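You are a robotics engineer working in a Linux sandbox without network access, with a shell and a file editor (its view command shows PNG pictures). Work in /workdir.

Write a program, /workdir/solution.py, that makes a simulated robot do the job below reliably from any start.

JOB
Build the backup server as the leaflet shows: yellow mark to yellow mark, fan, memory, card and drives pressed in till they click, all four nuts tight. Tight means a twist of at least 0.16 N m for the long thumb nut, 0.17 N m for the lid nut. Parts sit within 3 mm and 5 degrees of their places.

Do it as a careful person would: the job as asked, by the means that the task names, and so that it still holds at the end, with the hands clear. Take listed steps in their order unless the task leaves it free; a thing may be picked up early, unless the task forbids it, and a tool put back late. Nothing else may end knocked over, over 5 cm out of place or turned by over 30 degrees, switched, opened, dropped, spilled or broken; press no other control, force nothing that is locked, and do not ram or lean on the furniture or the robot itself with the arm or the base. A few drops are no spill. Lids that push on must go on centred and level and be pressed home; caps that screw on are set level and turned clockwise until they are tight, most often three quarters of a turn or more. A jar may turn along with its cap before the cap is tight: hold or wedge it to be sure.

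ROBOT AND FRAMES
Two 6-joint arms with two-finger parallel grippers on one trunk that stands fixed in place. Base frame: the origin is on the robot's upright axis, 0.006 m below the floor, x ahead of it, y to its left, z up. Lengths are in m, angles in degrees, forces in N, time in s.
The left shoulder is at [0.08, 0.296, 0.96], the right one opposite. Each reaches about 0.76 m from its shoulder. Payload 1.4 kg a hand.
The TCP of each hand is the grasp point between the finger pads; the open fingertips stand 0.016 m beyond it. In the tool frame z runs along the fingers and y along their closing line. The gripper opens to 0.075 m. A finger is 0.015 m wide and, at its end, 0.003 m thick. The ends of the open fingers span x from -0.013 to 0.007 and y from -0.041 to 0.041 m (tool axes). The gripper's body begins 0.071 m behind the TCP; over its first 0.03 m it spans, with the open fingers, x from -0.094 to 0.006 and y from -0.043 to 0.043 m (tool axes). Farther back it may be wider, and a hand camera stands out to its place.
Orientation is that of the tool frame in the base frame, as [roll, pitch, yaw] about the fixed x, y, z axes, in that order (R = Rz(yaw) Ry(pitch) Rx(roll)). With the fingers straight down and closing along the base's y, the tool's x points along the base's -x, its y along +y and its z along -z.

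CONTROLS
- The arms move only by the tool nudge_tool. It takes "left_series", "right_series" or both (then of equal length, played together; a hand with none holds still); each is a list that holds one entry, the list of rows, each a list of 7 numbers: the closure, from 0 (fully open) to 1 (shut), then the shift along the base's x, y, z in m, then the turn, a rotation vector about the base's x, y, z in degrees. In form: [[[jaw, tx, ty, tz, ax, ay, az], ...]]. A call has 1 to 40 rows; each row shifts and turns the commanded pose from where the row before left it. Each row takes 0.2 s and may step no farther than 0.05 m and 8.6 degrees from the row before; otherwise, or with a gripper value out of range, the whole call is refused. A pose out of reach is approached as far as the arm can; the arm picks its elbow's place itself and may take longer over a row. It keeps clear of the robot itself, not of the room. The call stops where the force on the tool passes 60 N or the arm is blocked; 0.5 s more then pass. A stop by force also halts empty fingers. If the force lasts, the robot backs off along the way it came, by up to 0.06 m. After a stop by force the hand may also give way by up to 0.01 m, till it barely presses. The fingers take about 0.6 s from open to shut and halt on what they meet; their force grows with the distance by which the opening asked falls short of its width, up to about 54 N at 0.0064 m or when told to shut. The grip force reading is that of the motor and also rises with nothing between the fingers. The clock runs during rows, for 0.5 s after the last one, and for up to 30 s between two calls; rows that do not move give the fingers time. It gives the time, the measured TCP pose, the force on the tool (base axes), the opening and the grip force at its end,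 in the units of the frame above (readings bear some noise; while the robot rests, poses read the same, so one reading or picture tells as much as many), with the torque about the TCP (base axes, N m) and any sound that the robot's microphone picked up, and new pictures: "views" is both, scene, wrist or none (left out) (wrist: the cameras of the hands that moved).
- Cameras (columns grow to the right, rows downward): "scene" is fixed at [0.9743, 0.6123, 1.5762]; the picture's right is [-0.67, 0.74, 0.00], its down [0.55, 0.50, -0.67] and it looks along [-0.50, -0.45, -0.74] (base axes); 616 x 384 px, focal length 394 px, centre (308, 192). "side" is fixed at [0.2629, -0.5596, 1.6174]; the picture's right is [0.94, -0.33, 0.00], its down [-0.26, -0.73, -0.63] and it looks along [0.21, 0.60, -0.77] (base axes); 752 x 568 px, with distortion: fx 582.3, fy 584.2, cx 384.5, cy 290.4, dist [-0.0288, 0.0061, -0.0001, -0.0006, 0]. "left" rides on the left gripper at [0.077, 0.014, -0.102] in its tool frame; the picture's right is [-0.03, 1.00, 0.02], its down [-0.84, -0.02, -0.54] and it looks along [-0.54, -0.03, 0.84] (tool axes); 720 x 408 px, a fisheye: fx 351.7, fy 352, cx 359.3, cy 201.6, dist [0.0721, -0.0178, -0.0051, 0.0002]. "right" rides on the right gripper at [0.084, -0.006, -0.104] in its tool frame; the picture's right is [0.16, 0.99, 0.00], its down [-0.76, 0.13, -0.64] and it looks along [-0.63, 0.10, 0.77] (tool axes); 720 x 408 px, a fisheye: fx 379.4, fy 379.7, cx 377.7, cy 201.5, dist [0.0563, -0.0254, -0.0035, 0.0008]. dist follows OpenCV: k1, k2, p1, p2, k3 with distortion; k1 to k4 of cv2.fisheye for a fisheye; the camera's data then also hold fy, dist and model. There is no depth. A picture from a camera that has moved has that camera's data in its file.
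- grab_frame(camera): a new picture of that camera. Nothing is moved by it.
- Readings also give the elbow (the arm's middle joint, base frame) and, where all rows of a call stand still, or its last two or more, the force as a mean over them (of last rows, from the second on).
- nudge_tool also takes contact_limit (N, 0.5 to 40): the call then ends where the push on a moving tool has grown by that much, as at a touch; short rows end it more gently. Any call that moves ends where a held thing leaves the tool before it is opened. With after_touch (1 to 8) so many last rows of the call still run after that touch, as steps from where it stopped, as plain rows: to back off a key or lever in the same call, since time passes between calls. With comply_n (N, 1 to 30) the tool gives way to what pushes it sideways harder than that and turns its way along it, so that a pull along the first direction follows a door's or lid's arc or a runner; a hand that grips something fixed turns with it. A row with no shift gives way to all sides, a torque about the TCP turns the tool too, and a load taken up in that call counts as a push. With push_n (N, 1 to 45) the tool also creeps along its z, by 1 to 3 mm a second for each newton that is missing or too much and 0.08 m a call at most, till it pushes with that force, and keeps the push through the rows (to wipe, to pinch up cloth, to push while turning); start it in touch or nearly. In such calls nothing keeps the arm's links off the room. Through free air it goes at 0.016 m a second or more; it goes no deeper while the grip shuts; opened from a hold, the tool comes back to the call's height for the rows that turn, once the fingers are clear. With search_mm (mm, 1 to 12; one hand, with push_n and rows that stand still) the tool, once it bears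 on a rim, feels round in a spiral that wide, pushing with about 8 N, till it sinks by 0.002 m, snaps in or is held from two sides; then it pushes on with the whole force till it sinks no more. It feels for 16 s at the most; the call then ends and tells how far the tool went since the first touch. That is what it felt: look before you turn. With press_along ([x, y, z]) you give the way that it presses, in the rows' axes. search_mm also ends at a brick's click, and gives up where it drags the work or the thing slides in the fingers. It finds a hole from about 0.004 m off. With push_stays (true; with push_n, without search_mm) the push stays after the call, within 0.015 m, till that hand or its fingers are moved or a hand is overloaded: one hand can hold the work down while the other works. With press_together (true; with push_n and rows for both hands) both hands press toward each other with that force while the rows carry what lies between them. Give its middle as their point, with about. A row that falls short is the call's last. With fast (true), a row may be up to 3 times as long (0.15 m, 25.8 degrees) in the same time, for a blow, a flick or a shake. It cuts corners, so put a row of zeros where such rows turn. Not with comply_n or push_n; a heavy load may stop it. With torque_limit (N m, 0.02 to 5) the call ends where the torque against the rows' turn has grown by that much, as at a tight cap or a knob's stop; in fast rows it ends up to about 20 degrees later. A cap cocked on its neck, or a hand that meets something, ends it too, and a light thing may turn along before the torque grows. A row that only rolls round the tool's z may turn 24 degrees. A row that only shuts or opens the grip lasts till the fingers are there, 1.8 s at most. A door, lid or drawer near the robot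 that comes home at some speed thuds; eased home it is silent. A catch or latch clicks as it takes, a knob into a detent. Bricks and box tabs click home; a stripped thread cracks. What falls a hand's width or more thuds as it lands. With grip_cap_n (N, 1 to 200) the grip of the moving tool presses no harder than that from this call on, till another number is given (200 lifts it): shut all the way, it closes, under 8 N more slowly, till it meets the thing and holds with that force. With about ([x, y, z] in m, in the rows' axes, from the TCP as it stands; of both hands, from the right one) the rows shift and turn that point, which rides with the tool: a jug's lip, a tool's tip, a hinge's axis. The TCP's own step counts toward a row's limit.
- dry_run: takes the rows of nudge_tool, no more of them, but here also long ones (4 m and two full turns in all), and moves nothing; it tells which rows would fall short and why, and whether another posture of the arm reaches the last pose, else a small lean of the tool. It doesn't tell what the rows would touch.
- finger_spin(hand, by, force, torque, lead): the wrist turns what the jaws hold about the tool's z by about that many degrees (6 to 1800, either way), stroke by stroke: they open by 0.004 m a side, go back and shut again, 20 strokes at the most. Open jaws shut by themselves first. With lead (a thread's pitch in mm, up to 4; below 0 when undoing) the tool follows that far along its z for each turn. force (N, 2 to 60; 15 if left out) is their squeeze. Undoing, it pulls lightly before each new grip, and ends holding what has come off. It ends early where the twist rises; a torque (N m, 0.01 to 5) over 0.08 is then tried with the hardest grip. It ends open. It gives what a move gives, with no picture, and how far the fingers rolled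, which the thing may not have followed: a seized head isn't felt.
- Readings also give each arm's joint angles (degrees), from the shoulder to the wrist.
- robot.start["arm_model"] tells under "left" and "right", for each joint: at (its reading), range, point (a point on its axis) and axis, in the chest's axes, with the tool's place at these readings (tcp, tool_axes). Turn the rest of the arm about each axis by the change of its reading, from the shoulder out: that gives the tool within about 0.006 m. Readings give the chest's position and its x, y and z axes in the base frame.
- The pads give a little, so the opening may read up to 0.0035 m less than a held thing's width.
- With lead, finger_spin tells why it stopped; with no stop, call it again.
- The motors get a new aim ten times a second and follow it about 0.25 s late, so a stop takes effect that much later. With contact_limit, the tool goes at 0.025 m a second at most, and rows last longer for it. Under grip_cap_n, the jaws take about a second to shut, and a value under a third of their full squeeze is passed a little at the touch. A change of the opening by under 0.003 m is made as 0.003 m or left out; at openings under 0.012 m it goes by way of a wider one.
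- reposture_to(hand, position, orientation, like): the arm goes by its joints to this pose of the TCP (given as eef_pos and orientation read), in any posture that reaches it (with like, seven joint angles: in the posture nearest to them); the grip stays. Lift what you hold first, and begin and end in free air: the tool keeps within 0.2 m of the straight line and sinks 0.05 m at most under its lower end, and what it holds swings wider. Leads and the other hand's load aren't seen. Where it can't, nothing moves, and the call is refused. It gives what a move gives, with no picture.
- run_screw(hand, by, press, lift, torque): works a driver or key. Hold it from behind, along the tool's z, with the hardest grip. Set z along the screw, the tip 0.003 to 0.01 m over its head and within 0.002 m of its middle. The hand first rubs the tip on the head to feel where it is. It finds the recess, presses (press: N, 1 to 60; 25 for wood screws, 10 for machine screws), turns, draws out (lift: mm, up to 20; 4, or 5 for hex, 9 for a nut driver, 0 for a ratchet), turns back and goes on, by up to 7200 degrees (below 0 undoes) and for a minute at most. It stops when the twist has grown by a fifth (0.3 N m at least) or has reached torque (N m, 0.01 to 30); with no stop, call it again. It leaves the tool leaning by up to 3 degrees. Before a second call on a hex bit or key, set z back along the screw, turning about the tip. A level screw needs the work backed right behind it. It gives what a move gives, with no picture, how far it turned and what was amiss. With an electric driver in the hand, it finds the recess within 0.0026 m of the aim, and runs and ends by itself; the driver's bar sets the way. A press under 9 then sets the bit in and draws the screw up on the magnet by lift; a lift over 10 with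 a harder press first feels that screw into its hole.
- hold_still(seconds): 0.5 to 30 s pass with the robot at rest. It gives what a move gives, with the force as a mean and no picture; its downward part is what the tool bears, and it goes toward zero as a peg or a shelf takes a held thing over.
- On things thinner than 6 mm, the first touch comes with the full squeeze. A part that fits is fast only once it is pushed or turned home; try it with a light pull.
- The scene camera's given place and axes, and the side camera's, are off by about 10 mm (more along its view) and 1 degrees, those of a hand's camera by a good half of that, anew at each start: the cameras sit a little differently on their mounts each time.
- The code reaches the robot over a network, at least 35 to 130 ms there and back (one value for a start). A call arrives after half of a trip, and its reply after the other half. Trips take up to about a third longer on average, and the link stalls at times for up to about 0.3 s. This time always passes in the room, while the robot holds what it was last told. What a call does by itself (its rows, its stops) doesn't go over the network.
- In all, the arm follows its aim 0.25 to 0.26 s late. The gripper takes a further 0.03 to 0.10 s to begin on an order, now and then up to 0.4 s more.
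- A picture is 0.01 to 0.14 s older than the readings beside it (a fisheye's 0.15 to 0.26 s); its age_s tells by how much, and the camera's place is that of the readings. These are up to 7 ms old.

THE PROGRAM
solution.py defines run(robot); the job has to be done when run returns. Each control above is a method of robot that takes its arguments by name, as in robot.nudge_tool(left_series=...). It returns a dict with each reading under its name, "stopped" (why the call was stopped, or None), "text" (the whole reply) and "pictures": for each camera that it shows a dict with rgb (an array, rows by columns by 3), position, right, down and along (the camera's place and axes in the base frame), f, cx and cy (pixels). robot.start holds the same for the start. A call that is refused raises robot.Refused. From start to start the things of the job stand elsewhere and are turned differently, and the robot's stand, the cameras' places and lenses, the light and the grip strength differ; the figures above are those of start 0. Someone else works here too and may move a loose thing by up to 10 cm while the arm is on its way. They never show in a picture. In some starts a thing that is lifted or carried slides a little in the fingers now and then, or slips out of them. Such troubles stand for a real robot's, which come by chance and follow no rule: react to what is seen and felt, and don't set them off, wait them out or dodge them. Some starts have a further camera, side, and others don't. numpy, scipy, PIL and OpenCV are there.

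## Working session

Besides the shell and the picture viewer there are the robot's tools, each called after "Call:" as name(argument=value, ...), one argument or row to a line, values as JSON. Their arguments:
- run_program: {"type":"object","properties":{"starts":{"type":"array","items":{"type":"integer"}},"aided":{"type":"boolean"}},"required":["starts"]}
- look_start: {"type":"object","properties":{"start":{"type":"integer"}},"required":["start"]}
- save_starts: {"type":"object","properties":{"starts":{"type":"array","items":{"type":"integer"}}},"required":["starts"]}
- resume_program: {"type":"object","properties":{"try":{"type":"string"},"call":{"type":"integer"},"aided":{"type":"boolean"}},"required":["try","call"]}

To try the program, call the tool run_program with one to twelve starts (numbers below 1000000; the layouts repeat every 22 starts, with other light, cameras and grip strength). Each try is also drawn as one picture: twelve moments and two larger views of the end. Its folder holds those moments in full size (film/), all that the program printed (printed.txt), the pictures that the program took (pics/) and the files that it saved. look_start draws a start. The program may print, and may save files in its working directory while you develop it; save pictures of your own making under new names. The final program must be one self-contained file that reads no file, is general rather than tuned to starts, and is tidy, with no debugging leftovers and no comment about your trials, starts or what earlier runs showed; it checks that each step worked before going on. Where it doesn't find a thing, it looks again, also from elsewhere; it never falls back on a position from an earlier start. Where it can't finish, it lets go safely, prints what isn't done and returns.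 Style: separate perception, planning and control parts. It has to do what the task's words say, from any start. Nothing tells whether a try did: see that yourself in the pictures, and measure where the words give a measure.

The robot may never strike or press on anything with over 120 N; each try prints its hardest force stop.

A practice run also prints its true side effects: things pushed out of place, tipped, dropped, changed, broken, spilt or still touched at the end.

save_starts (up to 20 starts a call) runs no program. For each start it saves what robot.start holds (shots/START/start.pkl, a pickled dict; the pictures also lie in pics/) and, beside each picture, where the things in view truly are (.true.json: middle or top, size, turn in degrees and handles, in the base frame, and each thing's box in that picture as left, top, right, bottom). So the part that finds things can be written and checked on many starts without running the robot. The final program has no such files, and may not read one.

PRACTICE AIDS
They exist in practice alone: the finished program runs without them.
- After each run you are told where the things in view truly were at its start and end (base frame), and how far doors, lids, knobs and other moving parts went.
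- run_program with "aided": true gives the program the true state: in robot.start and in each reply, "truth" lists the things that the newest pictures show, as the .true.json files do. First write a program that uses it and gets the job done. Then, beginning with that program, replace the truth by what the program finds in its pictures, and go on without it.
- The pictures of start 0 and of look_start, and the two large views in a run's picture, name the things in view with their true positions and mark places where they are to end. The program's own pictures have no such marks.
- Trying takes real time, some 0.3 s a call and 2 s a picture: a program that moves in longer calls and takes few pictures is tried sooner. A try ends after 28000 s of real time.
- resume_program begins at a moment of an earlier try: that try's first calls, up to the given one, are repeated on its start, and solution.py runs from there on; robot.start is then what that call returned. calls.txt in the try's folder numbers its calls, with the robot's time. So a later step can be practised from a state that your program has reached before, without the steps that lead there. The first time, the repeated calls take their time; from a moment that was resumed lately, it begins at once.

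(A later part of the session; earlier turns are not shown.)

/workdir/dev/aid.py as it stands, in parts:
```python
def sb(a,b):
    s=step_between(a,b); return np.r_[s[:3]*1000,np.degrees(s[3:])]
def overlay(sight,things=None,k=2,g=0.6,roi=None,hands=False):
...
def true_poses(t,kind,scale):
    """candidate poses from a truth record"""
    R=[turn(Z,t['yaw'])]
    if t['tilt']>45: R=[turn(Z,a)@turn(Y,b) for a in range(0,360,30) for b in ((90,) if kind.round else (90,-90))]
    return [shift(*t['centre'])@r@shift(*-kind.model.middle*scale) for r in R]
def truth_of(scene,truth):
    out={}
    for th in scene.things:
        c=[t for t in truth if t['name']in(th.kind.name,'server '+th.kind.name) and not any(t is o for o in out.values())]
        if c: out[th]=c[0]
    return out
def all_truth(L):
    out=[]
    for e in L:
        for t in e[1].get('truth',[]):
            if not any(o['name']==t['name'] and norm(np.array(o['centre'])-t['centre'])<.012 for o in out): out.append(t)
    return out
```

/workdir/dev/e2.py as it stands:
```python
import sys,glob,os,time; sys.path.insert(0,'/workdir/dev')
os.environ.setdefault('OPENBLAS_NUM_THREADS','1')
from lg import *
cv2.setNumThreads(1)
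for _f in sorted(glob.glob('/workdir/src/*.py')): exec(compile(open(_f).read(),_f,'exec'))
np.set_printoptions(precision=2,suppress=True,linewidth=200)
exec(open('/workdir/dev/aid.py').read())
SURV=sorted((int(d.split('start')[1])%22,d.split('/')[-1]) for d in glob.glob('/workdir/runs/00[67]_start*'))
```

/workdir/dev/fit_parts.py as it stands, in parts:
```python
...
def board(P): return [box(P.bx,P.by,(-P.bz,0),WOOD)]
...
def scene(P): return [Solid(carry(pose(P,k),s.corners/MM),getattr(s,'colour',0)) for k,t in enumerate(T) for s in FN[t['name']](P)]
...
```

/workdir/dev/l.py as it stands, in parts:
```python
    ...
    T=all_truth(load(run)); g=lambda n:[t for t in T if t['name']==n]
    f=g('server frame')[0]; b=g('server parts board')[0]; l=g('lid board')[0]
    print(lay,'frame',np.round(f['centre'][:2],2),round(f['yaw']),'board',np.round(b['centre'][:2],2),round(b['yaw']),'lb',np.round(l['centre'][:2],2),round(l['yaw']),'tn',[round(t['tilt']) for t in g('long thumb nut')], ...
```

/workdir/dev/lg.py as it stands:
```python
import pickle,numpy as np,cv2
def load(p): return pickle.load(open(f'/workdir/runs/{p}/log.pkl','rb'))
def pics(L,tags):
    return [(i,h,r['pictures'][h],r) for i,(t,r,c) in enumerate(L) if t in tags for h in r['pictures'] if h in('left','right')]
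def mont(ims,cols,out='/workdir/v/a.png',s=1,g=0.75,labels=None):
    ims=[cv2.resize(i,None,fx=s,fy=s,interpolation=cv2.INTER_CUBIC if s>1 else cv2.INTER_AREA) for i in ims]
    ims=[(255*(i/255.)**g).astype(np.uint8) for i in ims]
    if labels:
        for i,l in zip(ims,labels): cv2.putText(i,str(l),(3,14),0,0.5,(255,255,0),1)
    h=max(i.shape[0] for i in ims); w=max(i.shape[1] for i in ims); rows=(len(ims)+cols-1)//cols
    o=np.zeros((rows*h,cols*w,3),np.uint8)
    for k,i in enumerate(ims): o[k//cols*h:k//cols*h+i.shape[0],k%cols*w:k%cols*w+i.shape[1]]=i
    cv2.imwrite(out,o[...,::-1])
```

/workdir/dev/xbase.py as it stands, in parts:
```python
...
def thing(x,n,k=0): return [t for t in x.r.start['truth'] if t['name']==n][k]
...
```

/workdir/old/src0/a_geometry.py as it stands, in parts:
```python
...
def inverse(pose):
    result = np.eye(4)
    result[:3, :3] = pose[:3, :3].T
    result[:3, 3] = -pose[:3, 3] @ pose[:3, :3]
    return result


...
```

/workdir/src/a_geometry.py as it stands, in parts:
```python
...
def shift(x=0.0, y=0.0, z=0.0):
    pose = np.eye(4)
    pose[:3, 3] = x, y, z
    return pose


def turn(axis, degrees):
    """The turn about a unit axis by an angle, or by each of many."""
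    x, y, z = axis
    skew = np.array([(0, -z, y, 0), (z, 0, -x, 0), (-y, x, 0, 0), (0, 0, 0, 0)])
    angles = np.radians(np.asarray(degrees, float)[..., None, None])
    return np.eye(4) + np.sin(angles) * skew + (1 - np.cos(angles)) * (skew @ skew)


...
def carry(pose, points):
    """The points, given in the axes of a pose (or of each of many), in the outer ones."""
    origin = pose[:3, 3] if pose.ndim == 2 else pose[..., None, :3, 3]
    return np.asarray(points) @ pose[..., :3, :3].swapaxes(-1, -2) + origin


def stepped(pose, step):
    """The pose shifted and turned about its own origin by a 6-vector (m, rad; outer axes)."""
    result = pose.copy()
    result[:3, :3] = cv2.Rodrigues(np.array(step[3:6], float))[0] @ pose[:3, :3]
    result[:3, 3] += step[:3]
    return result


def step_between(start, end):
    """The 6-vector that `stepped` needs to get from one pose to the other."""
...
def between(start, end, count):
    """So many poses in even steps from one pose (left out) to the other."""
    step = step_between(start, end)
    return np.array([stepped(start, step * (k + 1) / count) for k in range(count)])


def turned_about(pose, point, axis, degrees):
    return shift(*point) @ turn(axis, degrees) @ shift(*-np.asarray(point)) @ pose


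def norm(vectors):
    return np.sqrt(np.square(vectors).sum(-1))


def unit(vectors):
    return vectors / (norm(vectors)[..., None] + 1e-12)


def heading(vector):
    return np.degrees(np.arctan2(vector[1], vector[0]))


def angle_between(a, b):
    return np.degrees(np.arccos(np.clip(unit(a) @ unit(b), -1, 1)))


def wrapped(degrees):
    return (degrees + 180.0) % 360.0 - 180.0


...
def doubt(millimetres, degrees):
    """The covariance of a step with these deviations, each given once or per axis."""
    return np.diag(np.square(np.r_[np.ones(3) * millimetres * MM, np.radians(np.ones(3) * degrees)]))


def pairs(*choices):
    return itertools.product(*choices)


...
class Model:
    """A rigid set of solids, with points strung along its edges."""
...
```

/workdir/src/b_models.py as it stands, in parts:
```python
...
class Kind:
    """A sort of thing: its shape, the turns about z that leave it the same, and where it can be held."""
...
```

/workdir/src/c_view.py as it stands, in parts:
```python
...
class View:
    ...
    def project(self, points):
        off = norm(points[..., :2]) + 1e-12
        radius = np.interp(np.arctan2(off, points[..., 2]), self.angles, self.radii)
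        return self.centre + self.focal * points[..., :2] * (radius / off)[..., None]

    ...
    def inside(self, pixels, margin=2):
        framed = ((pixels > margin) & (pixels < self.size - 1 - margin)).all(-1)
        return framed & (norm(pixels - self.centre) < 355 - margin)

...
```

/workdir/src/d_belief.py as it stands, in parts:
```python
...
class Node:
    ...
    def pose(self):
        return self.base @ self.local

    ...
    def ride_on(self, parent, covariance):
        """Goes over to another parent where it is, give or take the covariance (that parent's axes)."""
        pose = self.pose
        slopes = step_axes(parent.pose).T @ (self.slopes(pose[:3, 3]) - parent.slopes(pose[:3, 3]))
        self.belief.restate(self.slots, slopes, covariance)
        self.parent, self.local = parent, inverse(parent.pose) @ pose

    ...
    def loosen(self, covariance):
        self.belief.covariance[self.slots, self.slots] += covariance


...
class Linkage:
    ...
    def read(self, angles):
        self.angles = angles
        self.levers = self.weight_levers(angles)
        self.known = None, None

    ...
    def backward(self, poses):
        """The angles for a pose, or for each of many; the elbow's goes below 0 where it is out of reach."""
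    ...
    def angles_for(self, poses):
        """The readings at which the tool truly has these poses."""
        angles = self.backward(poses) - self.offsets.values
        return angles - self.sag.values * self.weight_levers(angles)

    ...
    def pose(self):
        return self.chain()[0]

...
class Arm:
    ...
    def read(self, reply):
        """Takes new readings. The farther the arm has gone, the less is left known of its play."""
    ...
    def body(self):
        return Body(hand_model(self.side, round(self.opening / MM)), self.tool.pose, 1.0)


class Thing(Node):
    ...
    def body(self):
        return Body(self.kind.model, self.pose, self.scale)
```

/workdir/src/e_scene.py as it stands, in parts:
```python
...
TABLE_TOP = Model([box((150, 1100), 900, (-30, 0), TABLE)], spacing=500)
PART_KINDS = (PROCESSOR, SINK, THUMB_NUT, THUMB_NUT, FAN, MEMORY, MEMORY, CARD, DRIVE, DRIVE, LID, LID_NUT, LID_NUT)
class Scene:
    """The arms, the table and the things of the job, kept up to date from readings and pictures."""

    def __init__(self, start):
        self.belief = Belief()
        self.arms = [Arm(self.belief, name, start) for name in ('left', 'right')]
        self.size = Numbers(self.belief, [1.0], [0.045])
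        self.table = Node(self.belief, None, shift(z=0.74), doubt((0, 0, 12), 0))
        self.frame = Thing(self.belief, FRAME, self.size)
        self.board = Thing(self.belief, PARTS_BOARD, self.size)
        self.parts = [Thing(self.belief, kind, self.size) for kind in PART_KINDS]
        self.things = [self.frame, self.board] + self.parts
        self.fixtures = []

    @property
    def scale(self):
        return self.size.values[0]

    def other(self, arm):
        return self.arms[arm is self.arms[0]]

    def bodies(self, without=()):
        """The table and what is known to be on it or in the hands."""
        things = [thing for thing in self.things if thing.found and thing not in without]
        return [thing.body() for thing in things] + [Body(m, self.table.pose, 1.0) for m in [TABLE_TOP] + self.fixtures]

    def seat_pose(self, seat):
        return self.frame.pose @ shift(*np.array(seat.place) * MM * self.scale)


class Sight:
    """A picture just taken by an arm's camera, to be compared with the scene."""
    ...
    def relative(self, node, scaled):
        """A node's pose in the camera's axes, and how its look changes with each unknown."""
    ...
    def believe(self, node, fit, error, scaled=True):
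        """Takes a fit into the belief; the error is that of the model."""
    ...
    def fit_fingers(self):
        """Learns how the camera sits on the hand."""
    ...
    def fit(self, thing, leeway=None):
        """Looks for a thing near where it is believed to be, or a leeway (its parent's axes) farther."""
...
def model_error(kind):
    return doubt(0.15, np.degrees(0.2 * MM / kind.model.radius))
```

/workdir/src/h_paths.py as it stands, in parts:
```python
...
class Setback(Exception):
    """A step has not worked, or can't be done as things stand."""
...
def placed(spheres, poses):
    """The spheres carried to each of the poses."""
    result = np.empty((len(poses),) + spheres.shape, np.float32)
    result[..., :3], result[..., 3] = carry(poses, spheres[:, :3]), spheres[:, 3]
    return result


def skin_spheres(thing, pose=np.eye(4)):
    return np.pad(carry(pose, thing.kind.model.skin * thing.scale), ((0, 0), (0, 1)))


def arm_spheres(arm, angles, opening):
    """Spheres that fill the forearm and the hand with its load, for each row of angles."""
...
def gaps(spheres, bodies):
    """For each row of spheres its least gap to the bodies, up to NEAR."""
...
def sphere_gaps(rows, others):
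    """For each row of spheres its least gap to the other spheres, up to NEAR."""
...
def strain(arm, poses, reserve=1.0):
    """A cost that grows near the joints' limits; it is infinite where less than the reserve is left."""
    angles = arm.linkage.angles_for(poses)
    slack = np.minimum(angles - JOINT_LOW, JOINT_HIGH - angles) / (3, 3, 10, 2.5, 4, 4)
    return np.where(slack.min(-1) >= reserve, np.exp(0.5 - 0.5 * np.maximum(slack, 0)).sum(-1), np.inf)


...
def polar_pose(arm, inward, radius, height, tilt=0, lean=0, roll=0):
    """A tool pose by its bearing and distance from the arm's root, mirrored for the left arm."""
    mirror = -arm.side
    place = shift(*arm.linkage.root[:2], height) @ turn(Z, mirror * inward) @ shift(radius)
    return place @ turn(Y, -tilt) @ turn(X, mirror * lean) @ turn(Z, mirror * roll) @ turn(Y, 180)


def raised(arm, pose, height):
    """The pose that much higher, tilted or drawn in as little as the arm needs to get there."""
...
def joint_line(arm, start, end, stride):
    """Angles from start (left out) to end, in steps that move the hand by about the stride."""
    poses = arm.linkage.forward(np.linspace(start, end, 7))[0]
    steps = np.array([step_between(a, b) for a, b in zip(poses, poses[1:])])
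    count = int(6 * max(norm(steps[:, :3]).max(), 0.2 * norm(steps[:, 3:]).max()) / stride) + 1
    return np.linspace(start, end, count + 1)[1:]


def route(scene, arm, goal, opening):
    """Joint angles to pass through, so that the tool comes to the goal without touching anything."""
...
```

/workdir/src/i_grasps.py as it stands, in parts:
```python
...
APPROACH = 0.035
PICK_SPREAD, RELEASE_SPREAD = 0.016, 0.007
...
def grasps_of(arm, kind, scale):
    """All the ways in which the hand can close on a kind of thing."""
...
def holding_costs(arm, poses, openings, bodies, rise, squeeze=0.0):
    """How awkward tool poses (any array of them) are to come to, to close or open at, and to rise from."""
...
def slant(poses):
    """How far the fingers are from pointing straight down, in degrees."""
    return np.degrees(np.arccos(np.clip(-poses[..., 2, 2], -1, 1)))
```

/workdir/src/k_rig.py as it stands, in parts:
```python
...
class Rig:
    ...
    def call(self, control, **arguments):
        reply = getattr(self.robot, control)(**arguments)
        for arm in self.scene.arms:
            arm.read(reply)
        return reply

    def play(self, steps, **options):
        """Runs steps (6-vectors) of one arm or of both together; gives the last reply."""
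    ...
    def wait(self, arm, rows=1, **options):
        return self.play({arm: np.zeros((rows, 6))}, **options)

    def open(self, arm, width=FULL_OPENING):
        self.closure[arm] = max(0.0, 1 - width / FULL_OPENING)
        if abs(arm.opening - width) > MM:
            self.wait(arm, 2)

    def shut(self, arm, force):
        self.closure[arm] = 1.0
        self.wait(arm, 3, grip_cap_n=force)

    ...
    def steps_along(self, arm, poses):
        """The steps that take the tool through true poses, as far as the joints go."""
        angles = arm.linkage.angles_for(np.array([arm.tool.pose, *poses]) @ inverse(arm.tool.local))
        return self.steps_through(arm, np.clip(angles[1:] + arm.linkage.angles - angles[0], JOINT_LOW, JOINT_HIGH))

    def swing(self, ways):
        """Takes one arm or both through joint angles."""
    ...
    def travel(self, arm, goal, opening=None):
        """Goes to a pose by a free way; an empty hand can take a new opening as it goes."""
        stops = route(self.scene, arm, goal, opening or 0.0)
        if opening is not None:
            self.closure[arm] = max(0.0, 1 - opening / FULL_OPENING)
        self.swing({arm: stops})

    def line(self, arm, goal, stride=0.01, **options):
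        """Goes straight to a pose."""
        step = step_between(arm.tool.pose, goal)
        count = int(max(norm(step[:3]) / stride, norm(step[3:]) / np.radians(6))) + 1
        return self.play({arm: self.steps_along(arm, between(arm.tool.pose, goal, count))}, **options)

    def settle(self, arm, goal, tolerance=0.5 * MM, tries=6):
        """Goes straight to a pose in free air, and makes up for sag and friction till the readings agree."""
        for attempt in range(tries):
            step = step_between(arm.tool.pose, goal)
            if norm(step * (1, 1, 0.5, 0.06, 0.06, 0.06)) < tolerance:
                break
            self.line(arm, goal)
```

```bash
cd /workdir; cat >> src/i_grasps.py <<'E'


def grasps_for(arm, thing):
    return grasps_of(arm, thing.kind, round(thing.scale * 50) / 50)


def twins_of(thing):
    """The turns that leave a thing as it is; a round one's begin where its y is level."""
    up = thing.pose[2, :3]
    return thing.kind.twins @ turn(Z, heading(up) if thing.kind.round else 0)


def pick_costs(scene, arm, part):
    """For each grasp the cost of taking the part from where it lies, and the tool's pose in the part's axes."""
    grasps, bodies = grasps_for(arm, part), scene.bodies(without=[part])
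    costs, poses = np.full(len(grasps.costs), np.inf), grasps.poses.copy()
    for wedge in 0, 8, -8, 16, -16, 24, -24:
        extra = 0.6 * (wedge / 8) ** 2
        if costs.min() > extra + 1.5:
            pads = shift(z=6 * MM)
            trials = twins_of(part)[:, None] @ grasps.poses @ pads @ turn(X, wedge) @ inverse(pads)
            found = holding_costs(arm, part.pose @ trials, grasps.widths + PICK_SPREAD, bodies, 0.02) + extra
            found += np.square(slant(part.pose @ trials) / 60)
            better = found.min(0) < costs
            costs[better], poses[better] = found.min(0)[better], trials[found.argmin(0), range(len(costs))][better]
    return costs + grasps.costs, poses


def seat_costs(scene, arm, part, seat, poses, widths):
    """For each twin of the part and each grasp the cost of putting the part into the seat."""
    tools = scene.seat_pose(seat) @ part.kind.twins[:, None] @ poses
    bodies = scene.bodies(without=[part])
    costs = holding_costs(arm, tools, widths + RELEASE_SPREAD, bodies, (seat.depth + 10) * MM, 3 * MM)
    return costs + np.square(slant(tools) / 16)
E
cat > src/j_frame.py <<'E'


# =============================================================================
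# Planning: where the frame has to stand
# =============================================================================

def footprint_gaps(thing, poses, bodies):
    spheres = skin_spheres(thing)
    low, high = spheres.min(0), spheres.max(0)
    rim = (np.minimum(spheres - low, high - spheres)[:, :2].min(1) < MM) & (spheres[:, 2] < 6 * MM)
    return gaps(placed(spheres[rim], poses), bodies)


def building_costs(scene, poses):
    """How awkward the whole build is with the frame at each of these poses."""
    total = np.zeros(len(poses))
    for seat, part in zip(SEATS, scene.parts):
        best = np.full(len(poses), 25.0)
        for arm in scene.arms:
            grasps = grasps_for(arm, part)
            picks = np.minimum(pick_costs(scene, arm, part)[0], 6) if part.found and not part.kind.round else 0 * grasps.costs
            good = (slant(grasps.poses) < 35) & (grasps.costs < 0.4)
            tools = shift(*np.array(seat.place) * MM * scene.scale) @ part.kind.twins[::3 if part.kind.round else 1, None]
            tools = poses[:, None, None] @ (shift(z=0.02) @ tools @ grasps.poses[good])
            costs = 2 * strain(arm, tools) + np.square(slant(tools) / 16) + picks[good]
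            best = np.minimum(best, costs.min((1, 2)))
        total += best
    return total


def frame_way(scene):
    """Poses through which the frame can slide to where the arms reach its seats best."""
    frame = scene.frame
    fixed = [scene.board.body()] + [Body(model, scene.table.pose, 1.0) for model in scene.fixtures]

    def moved(xs, ys, turns):
        steps = np.array([(x, y, 0, 0, 0, np.radians(angle)) for x, y, angle in pairs(xs, ys, turns)])
        poses = np.array([stepped(frame.pose, step) for step in steps])
        return poses, footprint_gaps(frame, poses, fixed), norm(steps * (1, 1, 0, 0, 0, 0.15))

    def first_reached(start, poses, costs):
        needed = min(footprint_gaps(frame, start[None], fixed)[0] - MM, 8 * MM)
        for index in np.argsort(costs):
            if footprint_gaps(frame, between(start, poses[index], 12), fixed).min() > needed:
                return poses[index]
        return start

    poses, room, length = moved(np.arange(-0.04, 0.011, 0.01), np.arange(-0.04, 0.041, 0.01), range(-24, 25, 4))
    freed = first_reached(frame.pose, poses, 0.1 * length - room)
    x, y = frame.pose[:2, 3]
    poses, room, length = moved(np.arange(0.32, 0.57, 0.02) - x, np.arange(-0.16, 0.21, 0.015) - y, range(-42, 43, 6))
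    free = (room > 0.01) & (scene.overhang(poses) < 0.02)
    poses, length = poses[free], length[free]
    return [frame.pose, freed, first_reached(freed, poses, building_costs(scene, poses) + 8 * length)]


def post_grasps(scene, way):
    """For each arm the tool's pose, in the frame's axes, in which it can hold a post all along the way."""
    bodies, options = scene.bodies(without=[scene.frame]), []
    for arm in scene.arms:
        grasps = grasps_for(arm, scene.frame)
        poses = grasps.poses.copy()
        poses[:, :2, 3] *= scene.scale / (round(scene.scale * 50) / 50)
        costs = holding_costs(arm, np.array(way)[:, None] @ poses, 0.04, bodies, 0.03).max(0)
        costs += np.square((slant(poses) - 20) / 35)
        options.append([(costs[k], poses[k]) for k in np.argsort(costs)[:40] if np.isfinite(costs[k])])

    def cost(choice):
        (left_cost, left), (right_cost, right) = choice
        return left_cost + right_cost + 10 * abs((way[0] @ (left + right))[1, 3] / 2 - way[0][1, 3])

    for choice in sorted(pairs(*options), key=cost):
        grasps = {arm: pose for arm, (_, pose) in zip(scene.arms, choice)}
        if norm(step_between(*grasps.values())[:3]) > 0.1:
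            left, right = (arm_spheres(arm, arm.linkage.angles_for(way @ pose), 0.04) for arm, pose in grasps.items())
            if min(sphere_gaps(a[None], b)[0] for a, b in zip(left, right)) >= NEAR:
                return grasps
    raise Setback('the posts of the frame are out of reach')
E
cat > dev/harness.py <<'E'
# dev harness: logging robot, aided acquisition, checkpoints
import pickle,time,traceback,copyreg,sys,types
_mod=types.ModuleType('sol'); _mod.__dict__.update({k:v for k,v in globals().items() if isinstance(v,type)}); sys.modules['sol']=_mod
for _k,_v in list(globals().items()):
    if isinstance(_v,type) and _v.__module__ in(__name__,'builtins','sol') and _k==_v.__name__: _v.__module__='sol'
def _kind(n): return [v for v in globals().values() if isinstance(v,Kind) and v.name==n][0]
_kind.__module__='sol'; _mod._kind=_kind
Kind.__reduce__=lambda s:(_kind,(s.name,))
class D: truth=[]; n=0; t=0; quiet=False
def say(*a):
    with open('say.txt','a') as f: print(*a,file=f)
class LogRobot:
    def __init__(s,robot):
        s.robot=robot; s.start=robot.start; s.Refused=robot.Refused; s.f=open('log.pk','wb'); s.note('start',{},robot.start)
    def note(s,name,kw,r):
        pickle.dump((name,kw,r),s.f); s.f.flush(); D.t=r.get('t',D.t); D.last=r
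        if r.get('truth'): D.truth=r['truth']+[t for t in D.truth if sum(o['name']==t['name'] for o in r['truth'])<sum(k.name==t['name'] for k in PART_KINDS+(FRAME,))+(t['name'].endswith('board')) and not any(o['name']==t['name'] and norm(np.array(o['centre'])-t['centre'])<.012 for o in r['truth'])]
    def __getattr__(s,name):
        def f(**kw):
            r=getattr(s.robot,name)(**kw); D.n+=1; s.note(name,kw,r)
            ex=[l for l in r['text'].split('\n') if not l.startswith(('t:','left_','right_','left joints allow','right joints allow','chest'))]
            if (ex or r.get('stopped')) and name!='grab_frame': say('   #%d'%D.n,name,r.get('stopped'),'|',' / '.join(ex)[:400])
            return r
        return f
def true_rel(scene,th):
    """true middle of a thing in the frame's axes (nominal mm), yaw, tilt"""
    f=[t for t in D.truth if t['name']=='server frame'][0]; s0=f['size'][0]/.26
    t=min((t for t in D.truth if t['name']==th.kind.name),key=lambda t:norm(th.middle-t['centre']))
    p=carry(inverse(true_poses(f,FRAME,s0)[0]),t['centre'])/s0
    return np.r_[(p-turn(Z,t['yaw']-f['yaw'])[:3,:3]@th.kind.model.middle)*1000,wrapped(t['yaw']-f['yaw']),t['tilt']]
def checkpoint(obj,name):
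    pickle.dump((obj,D.truth),open('ck_%s_%d.pkl'%(name,D.n),'wb')); say('== checkpoint',name,'call',D.n,'t',D.t,'cpu %.0f'%time.process_time())
Rig.__getstate__=lambda s:{k:v for k,v in s.__dict__.items() if k!='robot'}
def read_log(run):
    with open('/workdir/runs/%s/log.pk'%run,'rb') as f:
        while True:
            try: yield pickle.load(f)
            except Exception: return
E
sed -i "s#^SURV=#exec(compile(open('/workdir/dev/harness.py').read(),'harness.py','exec'))\nSURV=#" dev/e2.py
cat > dev/x1.py <<'E'
from e2 import *
SURVEY=[((-5,.30,.94,-12,0,0),(42,.33,.94,-5,0,-20)),((0,.42,.95,8,-15,80),(30,.46,.95,15,10,-90)),((0,.44,.95,10,10,-80),(20,.44,.95,10,-10,70))]
SURVEY+=[p[::-1] for p in SURVEY[::-1]]
Scene.overhang=lambda s,poses:0.26-carry(poses,FRAME.model.corners*s.scale)[...,0].min(-1)
def aided_init(sc,L):
    TT=all_truth([(0,r) for r in L]); T=truth_of(sc,TT); s0=T[sc.frame]['size'][0]/.26; z0=T[sc.frame]['centre'][2]-.055*s0
    for th in(sc.frame,sc.board):
        p=true_poses(T[th],th.kind,s0)[0]; p[2,3]=.74; th.put(sc.table,p,doubt((3,3,0),(0,0,.7)))
    for rnd in(0,1):
      for r in L:
        for a in sc.arms: a.read(r)
        for a in sc.arms:
            s=Sight(sc,a,r['pictures'][a.name])
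            if rnd==0: s.fit_fingers()
            for th in sc.things[:2 if rnd==0 else None]:
                if th not in T: continue
                if not th.found:
                    best=None
                    if not s.view.inside(s.view.project(carry(inverse(a.camera.pose),T[th]['centre']))): continue
                    tl=.3 if T[th]['tilt']<1 else 6
                    for p in true_poses(T[th],th.kind,sc.scale):
                        p[2,3]+=sc.table.pose[2,3]-z0; th.put(sc.table,p,doubt((4,4,.6),(tl,tl,10))); f=s.fit(th)
                        if best is None or f.score>best[0].score: best=f,p
                    f,p=best; th.put(sc.table,p,doubt((4,4,.6),(tl,tl,10)))
                    if f.score<.6 or f.share<.7: th.parent=None; continue
                else: f=s.fit(th)
                if f.share>.35 and f.count>25 and f.score>.55: s.believe(th,f,model_error(th.kind))
    t=[t for t in TT if t['name']=='lid board'][0]; a,b=np.array(t['size'][:2])*500
    lb=shift(*t['centre'][:2])@turn(Z,t['yaw'])
    B=sc.board.local; far=carry(inverse(B)@sc.frame.local,FRAME.model.corners*sc.scale)[:,1].max()*1000
    sc.fixtures=[Body(Model([box(a,b,(0,8.5),WOOD)],500),lb,1.),Body(Model([box((-480,-100),(max(far+50,200),500),(0,270),WHITE)],500),B.copy(),1.)]
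    say('scale %.3f/%.3f z %.1f'%(sc.scale,s0,(sc.table.pose[2,3]-z0)*1000),'miss',[t.kind.name for t in sc.things if not t.found])
class Job:
    def __init__(s,robot):
        s.scene=Scene(robot.start); s.rig=Rig(robot,s.scene); s.done=[]
    def survey(s):
        sc=s.scene; L=[s.rig.robot.start]
        for pp in SURVEY:
            s.rig.swing({a:[a.linkage.angles,a.linkage.backward(polar_pose(a,*p))] for a,p in zip(sc.arms,pp)})
            L.append(s.rig.play({a:np.zeros((1,6)) for a in sc.arms},views='wrist'))
        aided_init(sc,L)
    def look(s,arm,things,leeway=None,tag=''):
        r=s.rig.wait(arm,views='wrist'); si=Sight(s.scene,arm,r['pictures'][arm.name]); o=[]
        pickle.dump(s.scene,open('sc_%d.pkl'%D.n,'wb'))
        for th in things:
            f=si.fit(th)
            if f.score<.5 and leeway is not None:
                f=si.fit(th,leeway)
                if f.score>.55: th.loosen(leeway); o.append('(moved)')
            o.append('%s %.2f/%.1f/%d %s'%(th.kind.name.split()[-1],f.score,f.share,f.count,sb(si.relative(th,1)[0],f.pose).round(1)))
            if f.score>.5: si.believe(th,f,model_error(th.kind))
        say('  #%d look'%D.n,arm.name[0],tag,*o)
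        cv2.imwrite('o_%d.jpg'%D.n,overlay(si,things,k=2)[...,::-1])
        return si
    def park(s,arm):
        g=polar_pose(arm,-35,.25,.99)
        if norm(step_between(arm.tool.pose,g)[:3])>.03: s.rig.travel(arm,g)
    def drag(s):
        sc=s.scene; rig=s.rig; fr=sc.frame; way=frame_way(sc); say('way',*[np.r_[p[:2,3],heading(p[:,0])] for p in way])
        G=post_grasps(sc,way); say('posts',*[np.r_[p[:3,3],slant(p)] for p in G.values()])
        for a in sc.arms: s.park(a)
        for a,g in G.items():
            rig.travel(a,shift(z=.03)@fr.pose@g@shift(z=-APPROACH),.04); s.look(a,[fr])
        for a,g in G.items(): rig.settle(a,fr.pose@g,MM,4)
        for a in G: rig.shut(a,25); say('post width',a.opening)
        P=[p for a,b in zip(way,way[1:]) for p in between(a,b,int(norm(step_between(a,b)*(1,1,1,0,0,.15))/.008)+1)]
        rig.play({a:rig.steps_along(a,[p@inverse(way[0])@a.tool.pose for p in P]) for a in G})
        say('dragged',*[np.r_[sb(way[-1]@g,a.tool.pose)[:3],a.force] for a,g in G.items()])
        fr.put(sc.table,shift(z=fr.pose[2,3]-way[-1][2,3])@way[-1],doubt((8,8,0),(0,0,3)))
        for a in G: rig.open(a,.04)
        for a in G: rig.line(a,raised(a,a.tool.pose,.07)); s.look(a,[fr])
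        for a in sc.arms: s.park(a); s.look(a,[fr,sc.board])
    def plan(s,part,seat):
        sc=s.scene; best=(np.inf,)
        for arm in sc.arms:
            g=grasps_for(arm,part); c,p=pick_costs(sc,arm,part); ok=np.flatnonzero(np.isfinite(c))
            if not len(ok): continue
            e=seat_costs(sc,arm,part,seat,g.poses[ok],g.widths[ok]).min(0); j=(c[ok]+e).argmin(); k=ok[j]
            if c[k]+e[j]<best[0]: best=c[k]+e[j],arm,p[k],g.widths[k],g.poses[k]
        if len(best)==1: raise Setback('no plan')
        say('plan',part.kind.name,'cost %.1f'%best[0],best[1].name,'slant',slant(best[2]).round(),slant(best[4]).round())
        return best[1:4]
    def pick(s,arm,part,grasp,width,force=40):
        rig=s.rig; sc=s.scene; s.park(sc.other(arm))
        rig.travel(arm,part.pose@grasp@shift(z=-APPROACH),FULL_OPENING)
        s.look(arm,[part],doubt((30,30,0),(0,0,10)),'hover')
        rig.open(arm,width+PICK_SPREAD)
        rig.settle(arm,part.pose@grasp@shift(z=-.025),MM,3); s.look(arm,[part],None,'near')
        rig.settle(arm,part.pose@grasp@shift(z=-.004),MM,2); s.look(arm,[part],None,'at')
        rig.settle(arm,part.pose@grasp); say('  miss',sb(part.pose@grasp,arm.tool.pose))
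        rig.shut(arm,force); say('  width %.1f/%.1f'%(arm.opening*1e3,width*1e3),D.last[arm.name+'_gripper_force'])
        loc=inverse(arm.tool.pose)@part.pose
        if part.kind.round: n=unit(Y-loc[1,2]*loc[:3,2])
        else: k=abs(loc[1,:3]).argmax(); n=loc[:3,k]*np.sign(loc[1,k])
        mid=carry(loc,part.kind.model.middle*part.scale); pad=np.array([0,0,.008]); pad=pad-n*((pad-mid)@n)
        loc=shift(y=-pad[1])@turned_about(loc,pad,unit(np.cross(n,Y)),angle_between(n,Y))
        part.put(arm.tool,arm.tool.pose@loc,doubt((1.2,.5,1.2),(1,2,1))); arm.load=part; s.width=width
        rig.line(arm,raised(arm,arm.tool.pose,.035),.006)
        s.look(arm,[part],None,'lifted'); say('  width %.1f'%(arm.opening*1e3))
    def over(s,arm,part,seat):
        rig=s.rig; sc=s.scene
        c=seat_costs(sc,arm,part,seat,inverse(part.local)[None],np.array([s.width]))[:,0]; tw=part.kind.twins[c.argmin()]; say('  seat cost',c.min())
        s.goal=lambda h:shift(z=h*MM)@sc.seat_pose(seat)@tw@inverse(part.local)
        s.rep=lambda tag:say('  >>',tag,'#%d'%D.n,'est',sb(sc.seat_pose(seat)@tw,part.pose).round(1),'true',(true_rel(sc,part)-np.r_[seat.place,0,0]).round(1),'F',arm.force,'w %.1f'%(arm.opening*1e3))
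        d=seat.depth*sc.scale
        rig.travel(arm,s.goal(d+22)); part.loosen(doubt((.5,0,.5),(0,1,0))); s.look(arm,[sc.frame,part],doubt((15,15,0),(0,0,5)),'over')
        for h in(12,6):
            rig.settle(arm,s.goal(d+h),MM,3); s.look(arm,[sc.frame,part],None,'over')
        rig.settle(arm,s.goal(d+3.5),.4*MM,8); s.look(arm,[sc.frame,part],None,'ready'); s.rep('ready')
    def down(s,arm): return (arm.reading[:3,:3]@arm.tool.pose[:3,:3].T@-Z).tolist()
    def release(s,arm,part):
        rig=s.rig; sc=s.scene
        rig.open(arm,s.width+RELEASE_SPREAD); part.ride_on(sc.frame,doubt(1.5,2)); arm.load=None
        rig.line(arm,raised(arm,arm.tool.pose,.04),.006); rig.open(arm,.06); sc.frame.loosen(doubt((1,1,0),(0,0,.5)))
        s.look(arm,[sc.frame,part],None,'released'); s.rep('released'); s.goal=s.rep=None
    def insert(s,arm,part,seat):
        rig=s.rig; sc=s.scene
        f={PROCESSOR:4,SINK:8,LID:10,THUMB_NUT:6,LID_NUT:6}.get(part.kind,40); t=D.t
        if part.kind is PROCESSOR: rig.wait(arm,6,push_n=f,press_along=[0,0,-1])
        else: rig.wait(arm,5,push_n=f,search_mm=4,press_along=[0,0,-1])
        say('  took %.1f'%(D.t-t)); s.rep('blind')
        part.loosen(doubt((1,.2,1.5),(1,3,1))); sc.frame.loosen(doubt((1,1,0),(0,0,.5)))
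        s.look(arm,[sc.frame,part],None,'pushed'); s.rep('pushed')
        if part.kind.round:
            for k in range(3):
                t=D.t; r=rig.call('finger_spin',hand=arm.name,by=720,force=15,torque=0.22,lead=1.0); rig.closure[arm]=1-arm.opening/FULL_OPENING
                say('  took %.1f'%(D.t-t)); rig.wait(arm,views='wrist'); s.rep('spun')
            part.put(arm.tool,sc.seat_pose(seat),doubt((.5,.5,3),1))
        s.release(arm,part)
    def build(s,ks):
        for k in ks:
            part,seat=s.scene.parts[k],SEATS[k]
            if not part.found: continue
            try: arm,g,w=s.plan(part,seat)
            except Setback as e: say('SKIP',part.kind.name,e); continue
            s.pick(arm,part,g,w); s.over(arm,part,seat); s.insert(arm,part,seat); checkpoint(s,'p%d'%k)
def guarded(fn):
    def run(robot):
        try: fn(LogRobot(robot))
        except Exception: say(traceback.format_exc()); print(traceback.format_exc()[-300:])
    return run
@guarded
def run(robot):
    j=Job(robot); j.survey(); checkpoint(j,'survey'); j.drag(); checkpoint(j,'drag'); j.build(range(13))
E
python - <<'E'
p='/workdir/src/e_scene.py'; s=open(p).read()
s=s.replace('''        return [thing.body() for thing in things] + [Body(m, self.table.pose, 1.0) for m in [TABLE_TOP] + self.fixtures]
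''','''        return [thing.body() for thing in things] + self.fixed_bodies() + [Body(TABLE_TOP, self.table.pose, 1.0)]

    def fixed_bodies(self):
        return [body._replace(pose=self.table.pose @ body.pose) for body in self.fixtures]
''')
open(p,'w').write(s)
p='/workdir/src/j_frame.py'; s=open(p).read()
s=s.replace("[Body(model, scene.table.pose, 1.0) for model in scene.fixtures]","scene.fixed_bodies()")
open(p,'w').write(s)
E
cat > dev/t3.py <<'E'
from x1 import *
import x1
x1.say=print
os.makedirs('sc',exist_ok=True)
for lay in map(int,sys.argv[1:]):
    L=[e[1] for e in load(SURV[lay][1]) if e[0] in('start','survey')]; sc=Scene(L[0]); aided_init(sc,L); t=time.time()
    way=frame_way(sc); print(lay,'way',*[np.r_[p[:2,3],heading(p[:,0])] for p in way],'%.1f'%(time.time()-t),building_costs(sc,np.array(way)))
    try: G=post_grasps(sc,way); print('posts',*[np.r_[p[:3,3],slant(p)] for p in G.values()],'%.1f'%(time.time()-t))
    except Setback as e: print(e)
    sc.frame.put(sc.table,way[-1],doubt(0,0))
    j=Job.__new__(Job); j.scene=sc
    for a in sc.arms: a.linkage.read(a.linkage.backward(polar_pose(a,-35,.25,.99)))
    for part,seat in zip(sc.parts,SEATS):
        try:
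            arm,g,w=j.plan(part,seat); st=route(sc,arm,part.pose@g@shift(z=-APPROACH),.075)
        except Setback as e: print(part.kind.name,e)
        part.put(sc.frame,sc.seat_pose(seat),doubt(0,0))
    print('%.1f'%(time.time()-t))
E
cd dev; python t3.py 11 15
```

```text
scale 0.951/0.950 z -3.0 miss []
11 way [  0.53  -0.   -83.34] [  0.53  -0.   -83.34] [  0.34  -0.01 -89.34] 1.2 [110.21 110.21  20.18]
posts [-0.11 -0.08  0.08 10.  ] [ 0.11 -0.08  0.07 20.  ] 2.3
plan processor cost 1.4 right slant 10.0 10.0
plan heat sink cost 1.8 right slant 10.0 10.0
plan long thumb nut cost 0.2 right slant 0.0 0.0
plan long thumb nut cost 0.7 right slant 0.0 0.0
plan processor fan cost 0.9 right slant 0.0 0.0
plan memory module cost 0.7 right slant 0.0 0.0
plan memory module cost 0.6 right slant 0.0 0.0
plan network card cost 1.4 right slant 0.0 0.0
plan backup drive cost 6.1 right slant 20.0 20.0
plan backup drive cost 14.4 right slant 50.0 50.0
plan server lid cost 1.2 left slant 10.0 10.0
plan lid nut cost 4.8 left slant 20.0 20.0
plan lid nut cost 1.0 left slant 0.0 0.0
3.1
scale 0.956/0.954 z -0.2 miss []
15 way [  0.53   0.01 -82.76] [  0.53   0.01 -82.76] [  0.34  -0.06 -88.76] 0.9 [94.49 94.49 11.14]
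posts [-0.11 -0.09  0.07 20.  ] [ 0.12 -0.08  0.07 20.  ] 2.0
plan processor cost 0.9 right slant 0.0 0.0
plan heat sink cost 0.6 right slant 0.0 0.0
plan long thumb nut cost 0.2 right slant 0.0 0.0
plan long thumb nut cost 0.8 right slant 0.0 0.0
plan processor fan cost 1.7 right slant 10.0 10.0
plan memory module cost 0.5 right slant 0.0 0.0
plan memory module cost 0.7 right slant 0.0 0.0
plan network card cost 0.8 right slant 0.0 0.0
plan backup drive cost 1.3 right slant 8.0 0.0
plan backup drive cost 4.0 right slant 16.0 0.0
plan server lid cost 0.9 left slant 10.0 10.0
plan lid nut cost 3.1 right slant 13.0 10.0
plan lid nut cost 1.1 left slant 0.0 0.0
2.9
```

```bash
cd /workdir; sed -i 's/poses:0.26-carry/poses:0.285-carry/' dev/x1.py; cat > solution.py <<'E'
import sys; sys.path.insert(0,'/workdir/dev')
from x1 import run
E
```

```text
(no output)
```

Call:
run_program(
  starts=[33,15,37],
  aided=true,
)

```text
start 33: the program ran to its end; ended at 32 s after 12 calls; force stops 0; side effects: none; picture: runs/008_start33/film.png
truly, at the start (base frame, m): server frame middle [0.539, -0.005, 0.801], turned -84.0 degrees; processor middle [0.417, -0.193, 0.766], turned -7.0 degrees; heat sink middle [0.557, -0.435, 0.76], turned 180.0 degrees; server lid middle [0.559, 0.246, 0.771], turned -173.0 degrees; long thumb nut middle [0.458, -0.366, 0.776], turned -62.0 degrees; long thumb nut middle [0.542, -0.348, 0.776], turned -150.0 degrees; processor fan middle [0.41, -0.434, 0.756], turned -93.0 degrees; memory module middle [0.477, -0.238, 0.772], turned -93.0 degrees; memory module middle [0.515, -0.24, 0.772], turned -93.0 degrees; network card middle [0.553, -0.241, 0.782], turned 177.0 degrees; backup drive middle [0.593, -0.245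, 0.789], turned -3.0 degrees; backup drive middle [0.633, -0.247, 0.789], turned -3.0 degrees; lid nut middle [0.357, 0.135, 0.757], turned 153.0 degrees; lid nut middle [0.365, 0.268, 0.757], turned -61.0 degrees; lid board middle [0.546, 0.259, 0.752], turned -82.0 degrees; server parts board middle [0.514, -0.273, 0.762], turned -93.0 degrees
truly, at the end (base frame, m): server frame middle [0.539, -0.005, 0.801], turned -84.0 degrees; processor middle [0.417, -0.193, 0.766], turned -7.0 degrees; heat sink middle [0.557, -0.435, 0.76], turned 180.0 degrees; server lid middle [0.559, 0.246, 0.771], turned -173.0 degrees; long thumb nut middle [0.458, -0.366, 0.776], turned -62.0 degrees; long thumb nut middle [0.542, -0.348, 0.776], turned -150.0 degrees; processor fan middle [0.41, -0.434, 0.756], turned -93.0 degrees; memory module middle [0.477, -0.238, 0.772], turned -93.0 degrees; memory module middle [0.515, -0.24, 0.772], turned -93.0 degrees; network card middle [0.553, -0.241, 0.782], turned 177.0 degrees; backup drive middle [0.593, -0.245, 0.789], turned -3.0 degrees; backup drive middle [0.633, -0.247, 0.789], turned -3.0 degrees; lid nut middle [0.357, 0.135, 0.757], turned 153.0 degrees; lid nut middle [0.365, 0.268, 0.757], turned -61.0 degrees; server parts board middle [0.514, -0.273, 0.762], turned -93.0 degrees; lid board middle [0.546, 0.259, 0.752], turned -82.0 degrees
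                ~~~~~~~~~~~~^^^^^^^
  File "/workdir/src/k_rig.py", line 75, in travel
    stops = route(self.scene, arm, goal, opening or 0.0)
  File "/workdir/src/h_paths.py", line 173, in route
    raise Setback(f'the {arm.name} arm finds no free way')
sol.Setback: the left arm finds no free way

start 15: the program ran to its end; ended at 31 s after 12 calls; force stops 0; side effects: none; picture: runs/008_start15/film.png
truly, at the start (base frame, m): server frame middle [0.533, 0.004, 0.797], turned -84.0 degrees; processor middle [0.4, -0.238, 0.762], turned -153.0 degrees; heat sink middle [0.353, -0.378, 0.763], turned 172.0 degrees; server lid middle [0.494, 0.282, 0.768], turned -169.0 degrees; long thumb nut middle [0.462, -0.373, 0.772], turned -149.0 degrees; long thumb nut middle [0.542, -0.378, 0.772], turned -95.0 degrees; processor fan middle [0.52, -0.452, 0.756], turned -134.0 degrees; memory module middle [0.466, -0.28, 0.768], turned -86.0 degrees; memory module middle [0.504, -0.277, 0.768], turned -86.0 degrees; network card middle [0.542, -0.273, 0.779], turned -176.0 degrees; backup drive middle [0.583, -0.271, 0.786], turned 4.0 degrees; backup drive middle [0.639, -0.244, 0.786], turned 4.0 degrees; lid nut middle [0.342, 0.081, 0.753], turned 162.0 degrees; lid nut middle [0.318, 0.31, 0.762], turned -98.0 degrees; lid board middle [0.464, 0.271, 0.749], turned -82.0 degrees; server parts board middle [0.507, -0.31, 0.758], turned -86.0 degrees
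truly, at the end (base frame, m): server frame middle [0.533, 0.004, 0.797], turned -84.0 degrees; processor middle [0.4, -0.238, 0.762], turned -153.0 degrees; heat sink middle [0.353, -0.378, 0.763], turned 172.0 degrees; server lid middle [0.494, 0.282, 0.768], turned -169.0 degrees; long thumb nut middle [0.462, -0.373, 0.772], turned -149.0 degrees; long thumb nut middle [0.542, -0.378, 0.772], turned -95.0 degrees; processor fan middle [0.52, -0.452, 0.756], turned -134.0 degrees; memory module middle [0.466, -0.28, 0.768], turned -86.0 degrees; memory module middle [0.504, -0.277, 0.768], turned -86.0 degrees; network card middle [0.542, -0.273, 0.779], turned -176.0 degrees; backup drive middle [0.583, -0.271, 0.786], turned 4.0 degrees; backup drive middle [0.639, -0.244, 0.786], turned 4.0 degrees; lid nut middle [0.342, 0.081, 0.753], turned 162.0 degrees; lid nut middle [0.318, 0.31, 0.762], turned -98.0 degrees; server parts board middle [0.507, -0.31, 0.758], turned -86.0 degrees; lid board middle [0.464, 0.271, 0.749], turned -82.0 degrees
                ~~~~~~~~~~~~^^^^^^^
  File "/workdir/src/k_rig.py", line 75, in travel
    stops = route(self.scene, arm, goal, opening or 0.0)
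  File "/workdir/src/h_paths.py", line 173, in route
    raise Setback(f'the {arm.name} arm finds no free way')
sol.Setback: the left arm finds no free way

start 37: the program ran to its end; ended at 31 s after 12 calls; force stops 0; side effects: none; picture: runs/008_start37/film.png
truly, at the start (base frame, m): server frame middle [0.533, 0.004, 0.797], turned -84.0 degrees; processor middle [0.4, -0.238, 0.762], turned -153.0 degrees; heat sink middle [0.353, -0.378, 0.763], turned 172.0 degrees; server lid middle [0.494, 0.282, 0.768], turned -169.0 degrees; long thumb nut middle [0.462, -0.373, 0.772], turned -149.0 degrees; long thumb nut middle [0.542, -0.378, 0.772], turned -95.0 degrees; processor fan middle [0.52, -0.452, 0.756], turned -133.0 degrees; memory module middle [0.466, -0.28, 0.768], turned -86.0 degrees; memory module middle [0.504, -0.277, 0.768], turned -86.0 degrees; network card middle [0.542, -0.273, 0.779], turned -176.0 degrees; backup drive middle [0.583, -0.271, 0.786], turned 4.0 degrees; backup drive middle [0.639, -0.244, 0.786], turned 4.0 degrees; lid nut middle [0.342, 0.081, 0.753], turned 162.0 degrees; lid nut middle [0.318, 0.31, 0.762], turned -98.0 degrees; lid board middle [0.464, 0.271, 0.749], turned -82.0 degrees; server parts board middle [0.507, -0.31, 0.758], turned -86.0 degrees
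truly, at the end (base frame, m): server frame middle [0.533, 0.004, 0.797], turned -84.0 degrees; processor middle [0.4, -0.238, 0.762], turned -153.0 degrees; heat sink middle [0.353, -0.378, 0.763], turned 172.0 degrees; server lid middle [0.494, 0.282, 0.768], turned -169.0 degrees; long thumb nut middle [0.462, -0.373, 0.772], turned -149.0 degrees; long thumb nut middle [0.542, -0.378, 0.772], turned -95.0 degrees; processor fan middle [0.52, -0.452, 0.756], turned -133.0 degrees; memory module middle [0.466, -0.28, 0.768], turned -86.0 degrees; memory module middle [0.504, -0.277, 0.768], turned -86.0 degrees; network card middle [0.542, -0.273, 0.779], turned -176.0 degrees; backup drive middle [0.583, -0.271, 0.786], turned 4.0 degrees; backup drive middle [0.639, -0.244, 0.786], turned 4.0 degrees; lid nut middle [0.342, 0.081, 0.753], turned 162.0 degrees; lid nut middle [0.318, 0.31, 0.762], turned -98.0 degrees; server parts board middle [0.507, -0.31, 0.758], turned -86.0 degrees; lid board middle [0.464, 0.271, 0.749], turned -82.0 degrees
                ~~~~~~~~~~~~^^^^^^^
  File "/workdir/src/k_rig.py", line 75, in travel
    stops = route(self.scene, arm, goal, opening or 0.0)
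  File "/workdir/src/h_paths.py", line 173, in route
    raise Setback(f'the {arm.name} arm finds no free way')
sol.Setback: the left arm finds no free way
```

```bash
cd /workdir; cat >> dev/harness.py <<'E'
class FakeRobot:
    """kinematics only"""
    class Refused(Exception): pass
    def __init__(s,scene):
        s.p={a.name:a.reading.copy() for a in scene.arms}; s.w={a.name:a.opening for a in scene.arms}; s.t=0; s.start=s.reply()
    def reply(s):
        from scipy.spatial.transform import Rotation as Ro
        r=dict(t=s.t,stopped=None,text='t:',pictures={})
        for h,p in s.p.items(): r.update({h+'_eef_pos':p[:3,3].tolist(),h+'_orientation':Ro.from_matrix(p[:3,:3]).as_euler('xyz',degrees=True),h+'_grip_width':s.w[h],h+'_ft_force':[0,0,0],h+'_wrist_torque':[0,0,0],h+'_gripper_force':0})
        return r
    def nudge_tool(s,**kw):
        k=3 if kw.get('fast') else 1
        for h in s.p:
            for row in kw.get(h+'_series',[[]])[0]:
                row=np.array(row); assert norm(row[1:4])<=.05*k and norm(row[4:])<=8.6*k and 0<=row[0]<=1,row
                s.p[h]=stepped(s.p[h],np.r_[row[1:4],np.radians(row[4:])]); s.w[h]=max(.075*(1-row[0]),getattr(D,'width',.01)*(row[0]==1)); s.t+=.2
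        s.t+=.6; return s.reply()
    def finger_spin(s,**kw): return s.reply()
def restore(path):
    j,D.truth=pickle.load(open(glob.glob('/workdir/runs/'+path)[0],'rb')); return j
E
cat > dev/t4.py <<'E'
from x1 import *
import x1
x1.say=print; x1.checkpoint=lambda *a:print('t',D.t,'calls',D.n,'cpu',time.process_time())
j=restore(sys.argv[1]+'/ck_survey*'); os.chdir('/tmp'); j.rig.robot=LogRobot(FakeRobot(j.scene)); Job.look=lambda *a:0
x1.true_rel=lambda *a:np.zeros(5)
x1.say=lambda *a:None if a[0].startswith(' ') else print(*a)
j.drag(); j.build(range(13))
E
cd dev; cat > /tmp/d.py <<'E'
from x1 import *
j=restore('008_start15/ck_survey*'); sc=j.scene
way=frame_way(sc); G=post_grasps(sc,way); a=sc.arms[0]; goal=shift(z=.03)@sc.frame.pose@G[a]@shift(z=-APPROACH)
print(goal,a.linkage.angles_for(goal))
st=a.linkage.angles_for(polar_pose(a,-35,.25,.99)); print(st)
A=joint_line(a,st,a.linkage.angles_for(goal),.03); S=arm_spheres(a,A,.075)
for b in sc.bodies()+[TRUNK]: print((gaps(S,[b])*1000).round())
E
cp /tmp/d.py d.py; python d.py | tail -12
```

```text
[25. 25. 25. 25. 25. 25. 25. 25. 25. 25. 25. 25. 25. 25. 25. 25. 25. 25.]
[25. 25. 25. 25. 25. 25. 25. 25. 25. 25. 25. 25. 25. 25. 25. 25. 25. 25.]
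[25. 25. 25. 25. 25. 25. 25. 25. 25. 25. 25. 25. 25. 25. 25. 25. 25. 25.]
[25. 25. 25. 25. 25. 25. 25. 25. 25. 25. 25. 25. 25. 25. 25. 25. 25. 25.]
[25. 25. 25. 25. 25. 25. 25. 25. 25. 25. 25. 25. 25. 25. 25. 25. 25. 25.]
[25. 25. 25. 25. 25. 25. 25. 25. 25. 25. 25. 25. 25. 25. 25. 25. 25. 25.]
[25. 25. 25. 25. 25. 25. 25. 25. 25. 25. 25. 25. 25. 25. 25. 25. 25. 25.]
[25. 25. 25. 25. 25. 25. 25. 25. 25. 25. 25. 25. 25. 25. 25. 25. 25. 25.]
[25. 25. 25. 25. 25. 25. 25. 25. 25. 25. 25. 25. 25. 25. 25. 25. 25. 25.]
[25. 25. 25. 25. 25. 25. 25. 25. 25. 25. 25. 25. 25. 25. 25. 25. 25. 25.]
[25. 25. 25. 25. 25. 25. 25. 25. 25. 25. 25. 25. 25. 25. 25. 25. 25. 25.]
[25. 25. 25. 25. 25. 25. 25. 25. 25. 25. 25. 25. 25. 25. 25. 25. 25. 25.]
```

```bash
cd /workdir/dev; python d.py | head -8
```

```text
[[ 0.38  0.92  0.07  0.43]
 [ 0.91 -0.39  0.16  0.11]
 [ 0.17  0.   -0.98  0.89]
 [ 0.    0.    0.    1.  ]] [-38.65  38.22  63.17  78.48 -11.38  71.84]
[33.58  4.   84.42 88.9  -1.7  -3.57]
[25. 25. 25. 25. 25. 25. 25. 25. 25. 25. 25. 25. 25. 25. 25. 25. 25. 25.]
[25. 25. 25. 25. 25. 25. 25. 25. 25. 25. 25. 25. 25. 25. 25. 25. 25. 25.]
[25. 25. 25. 25. 25. 25. 25. 25. 25. 25. 25. 25. 25. 25. 25. 25. 25. 25.]
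```

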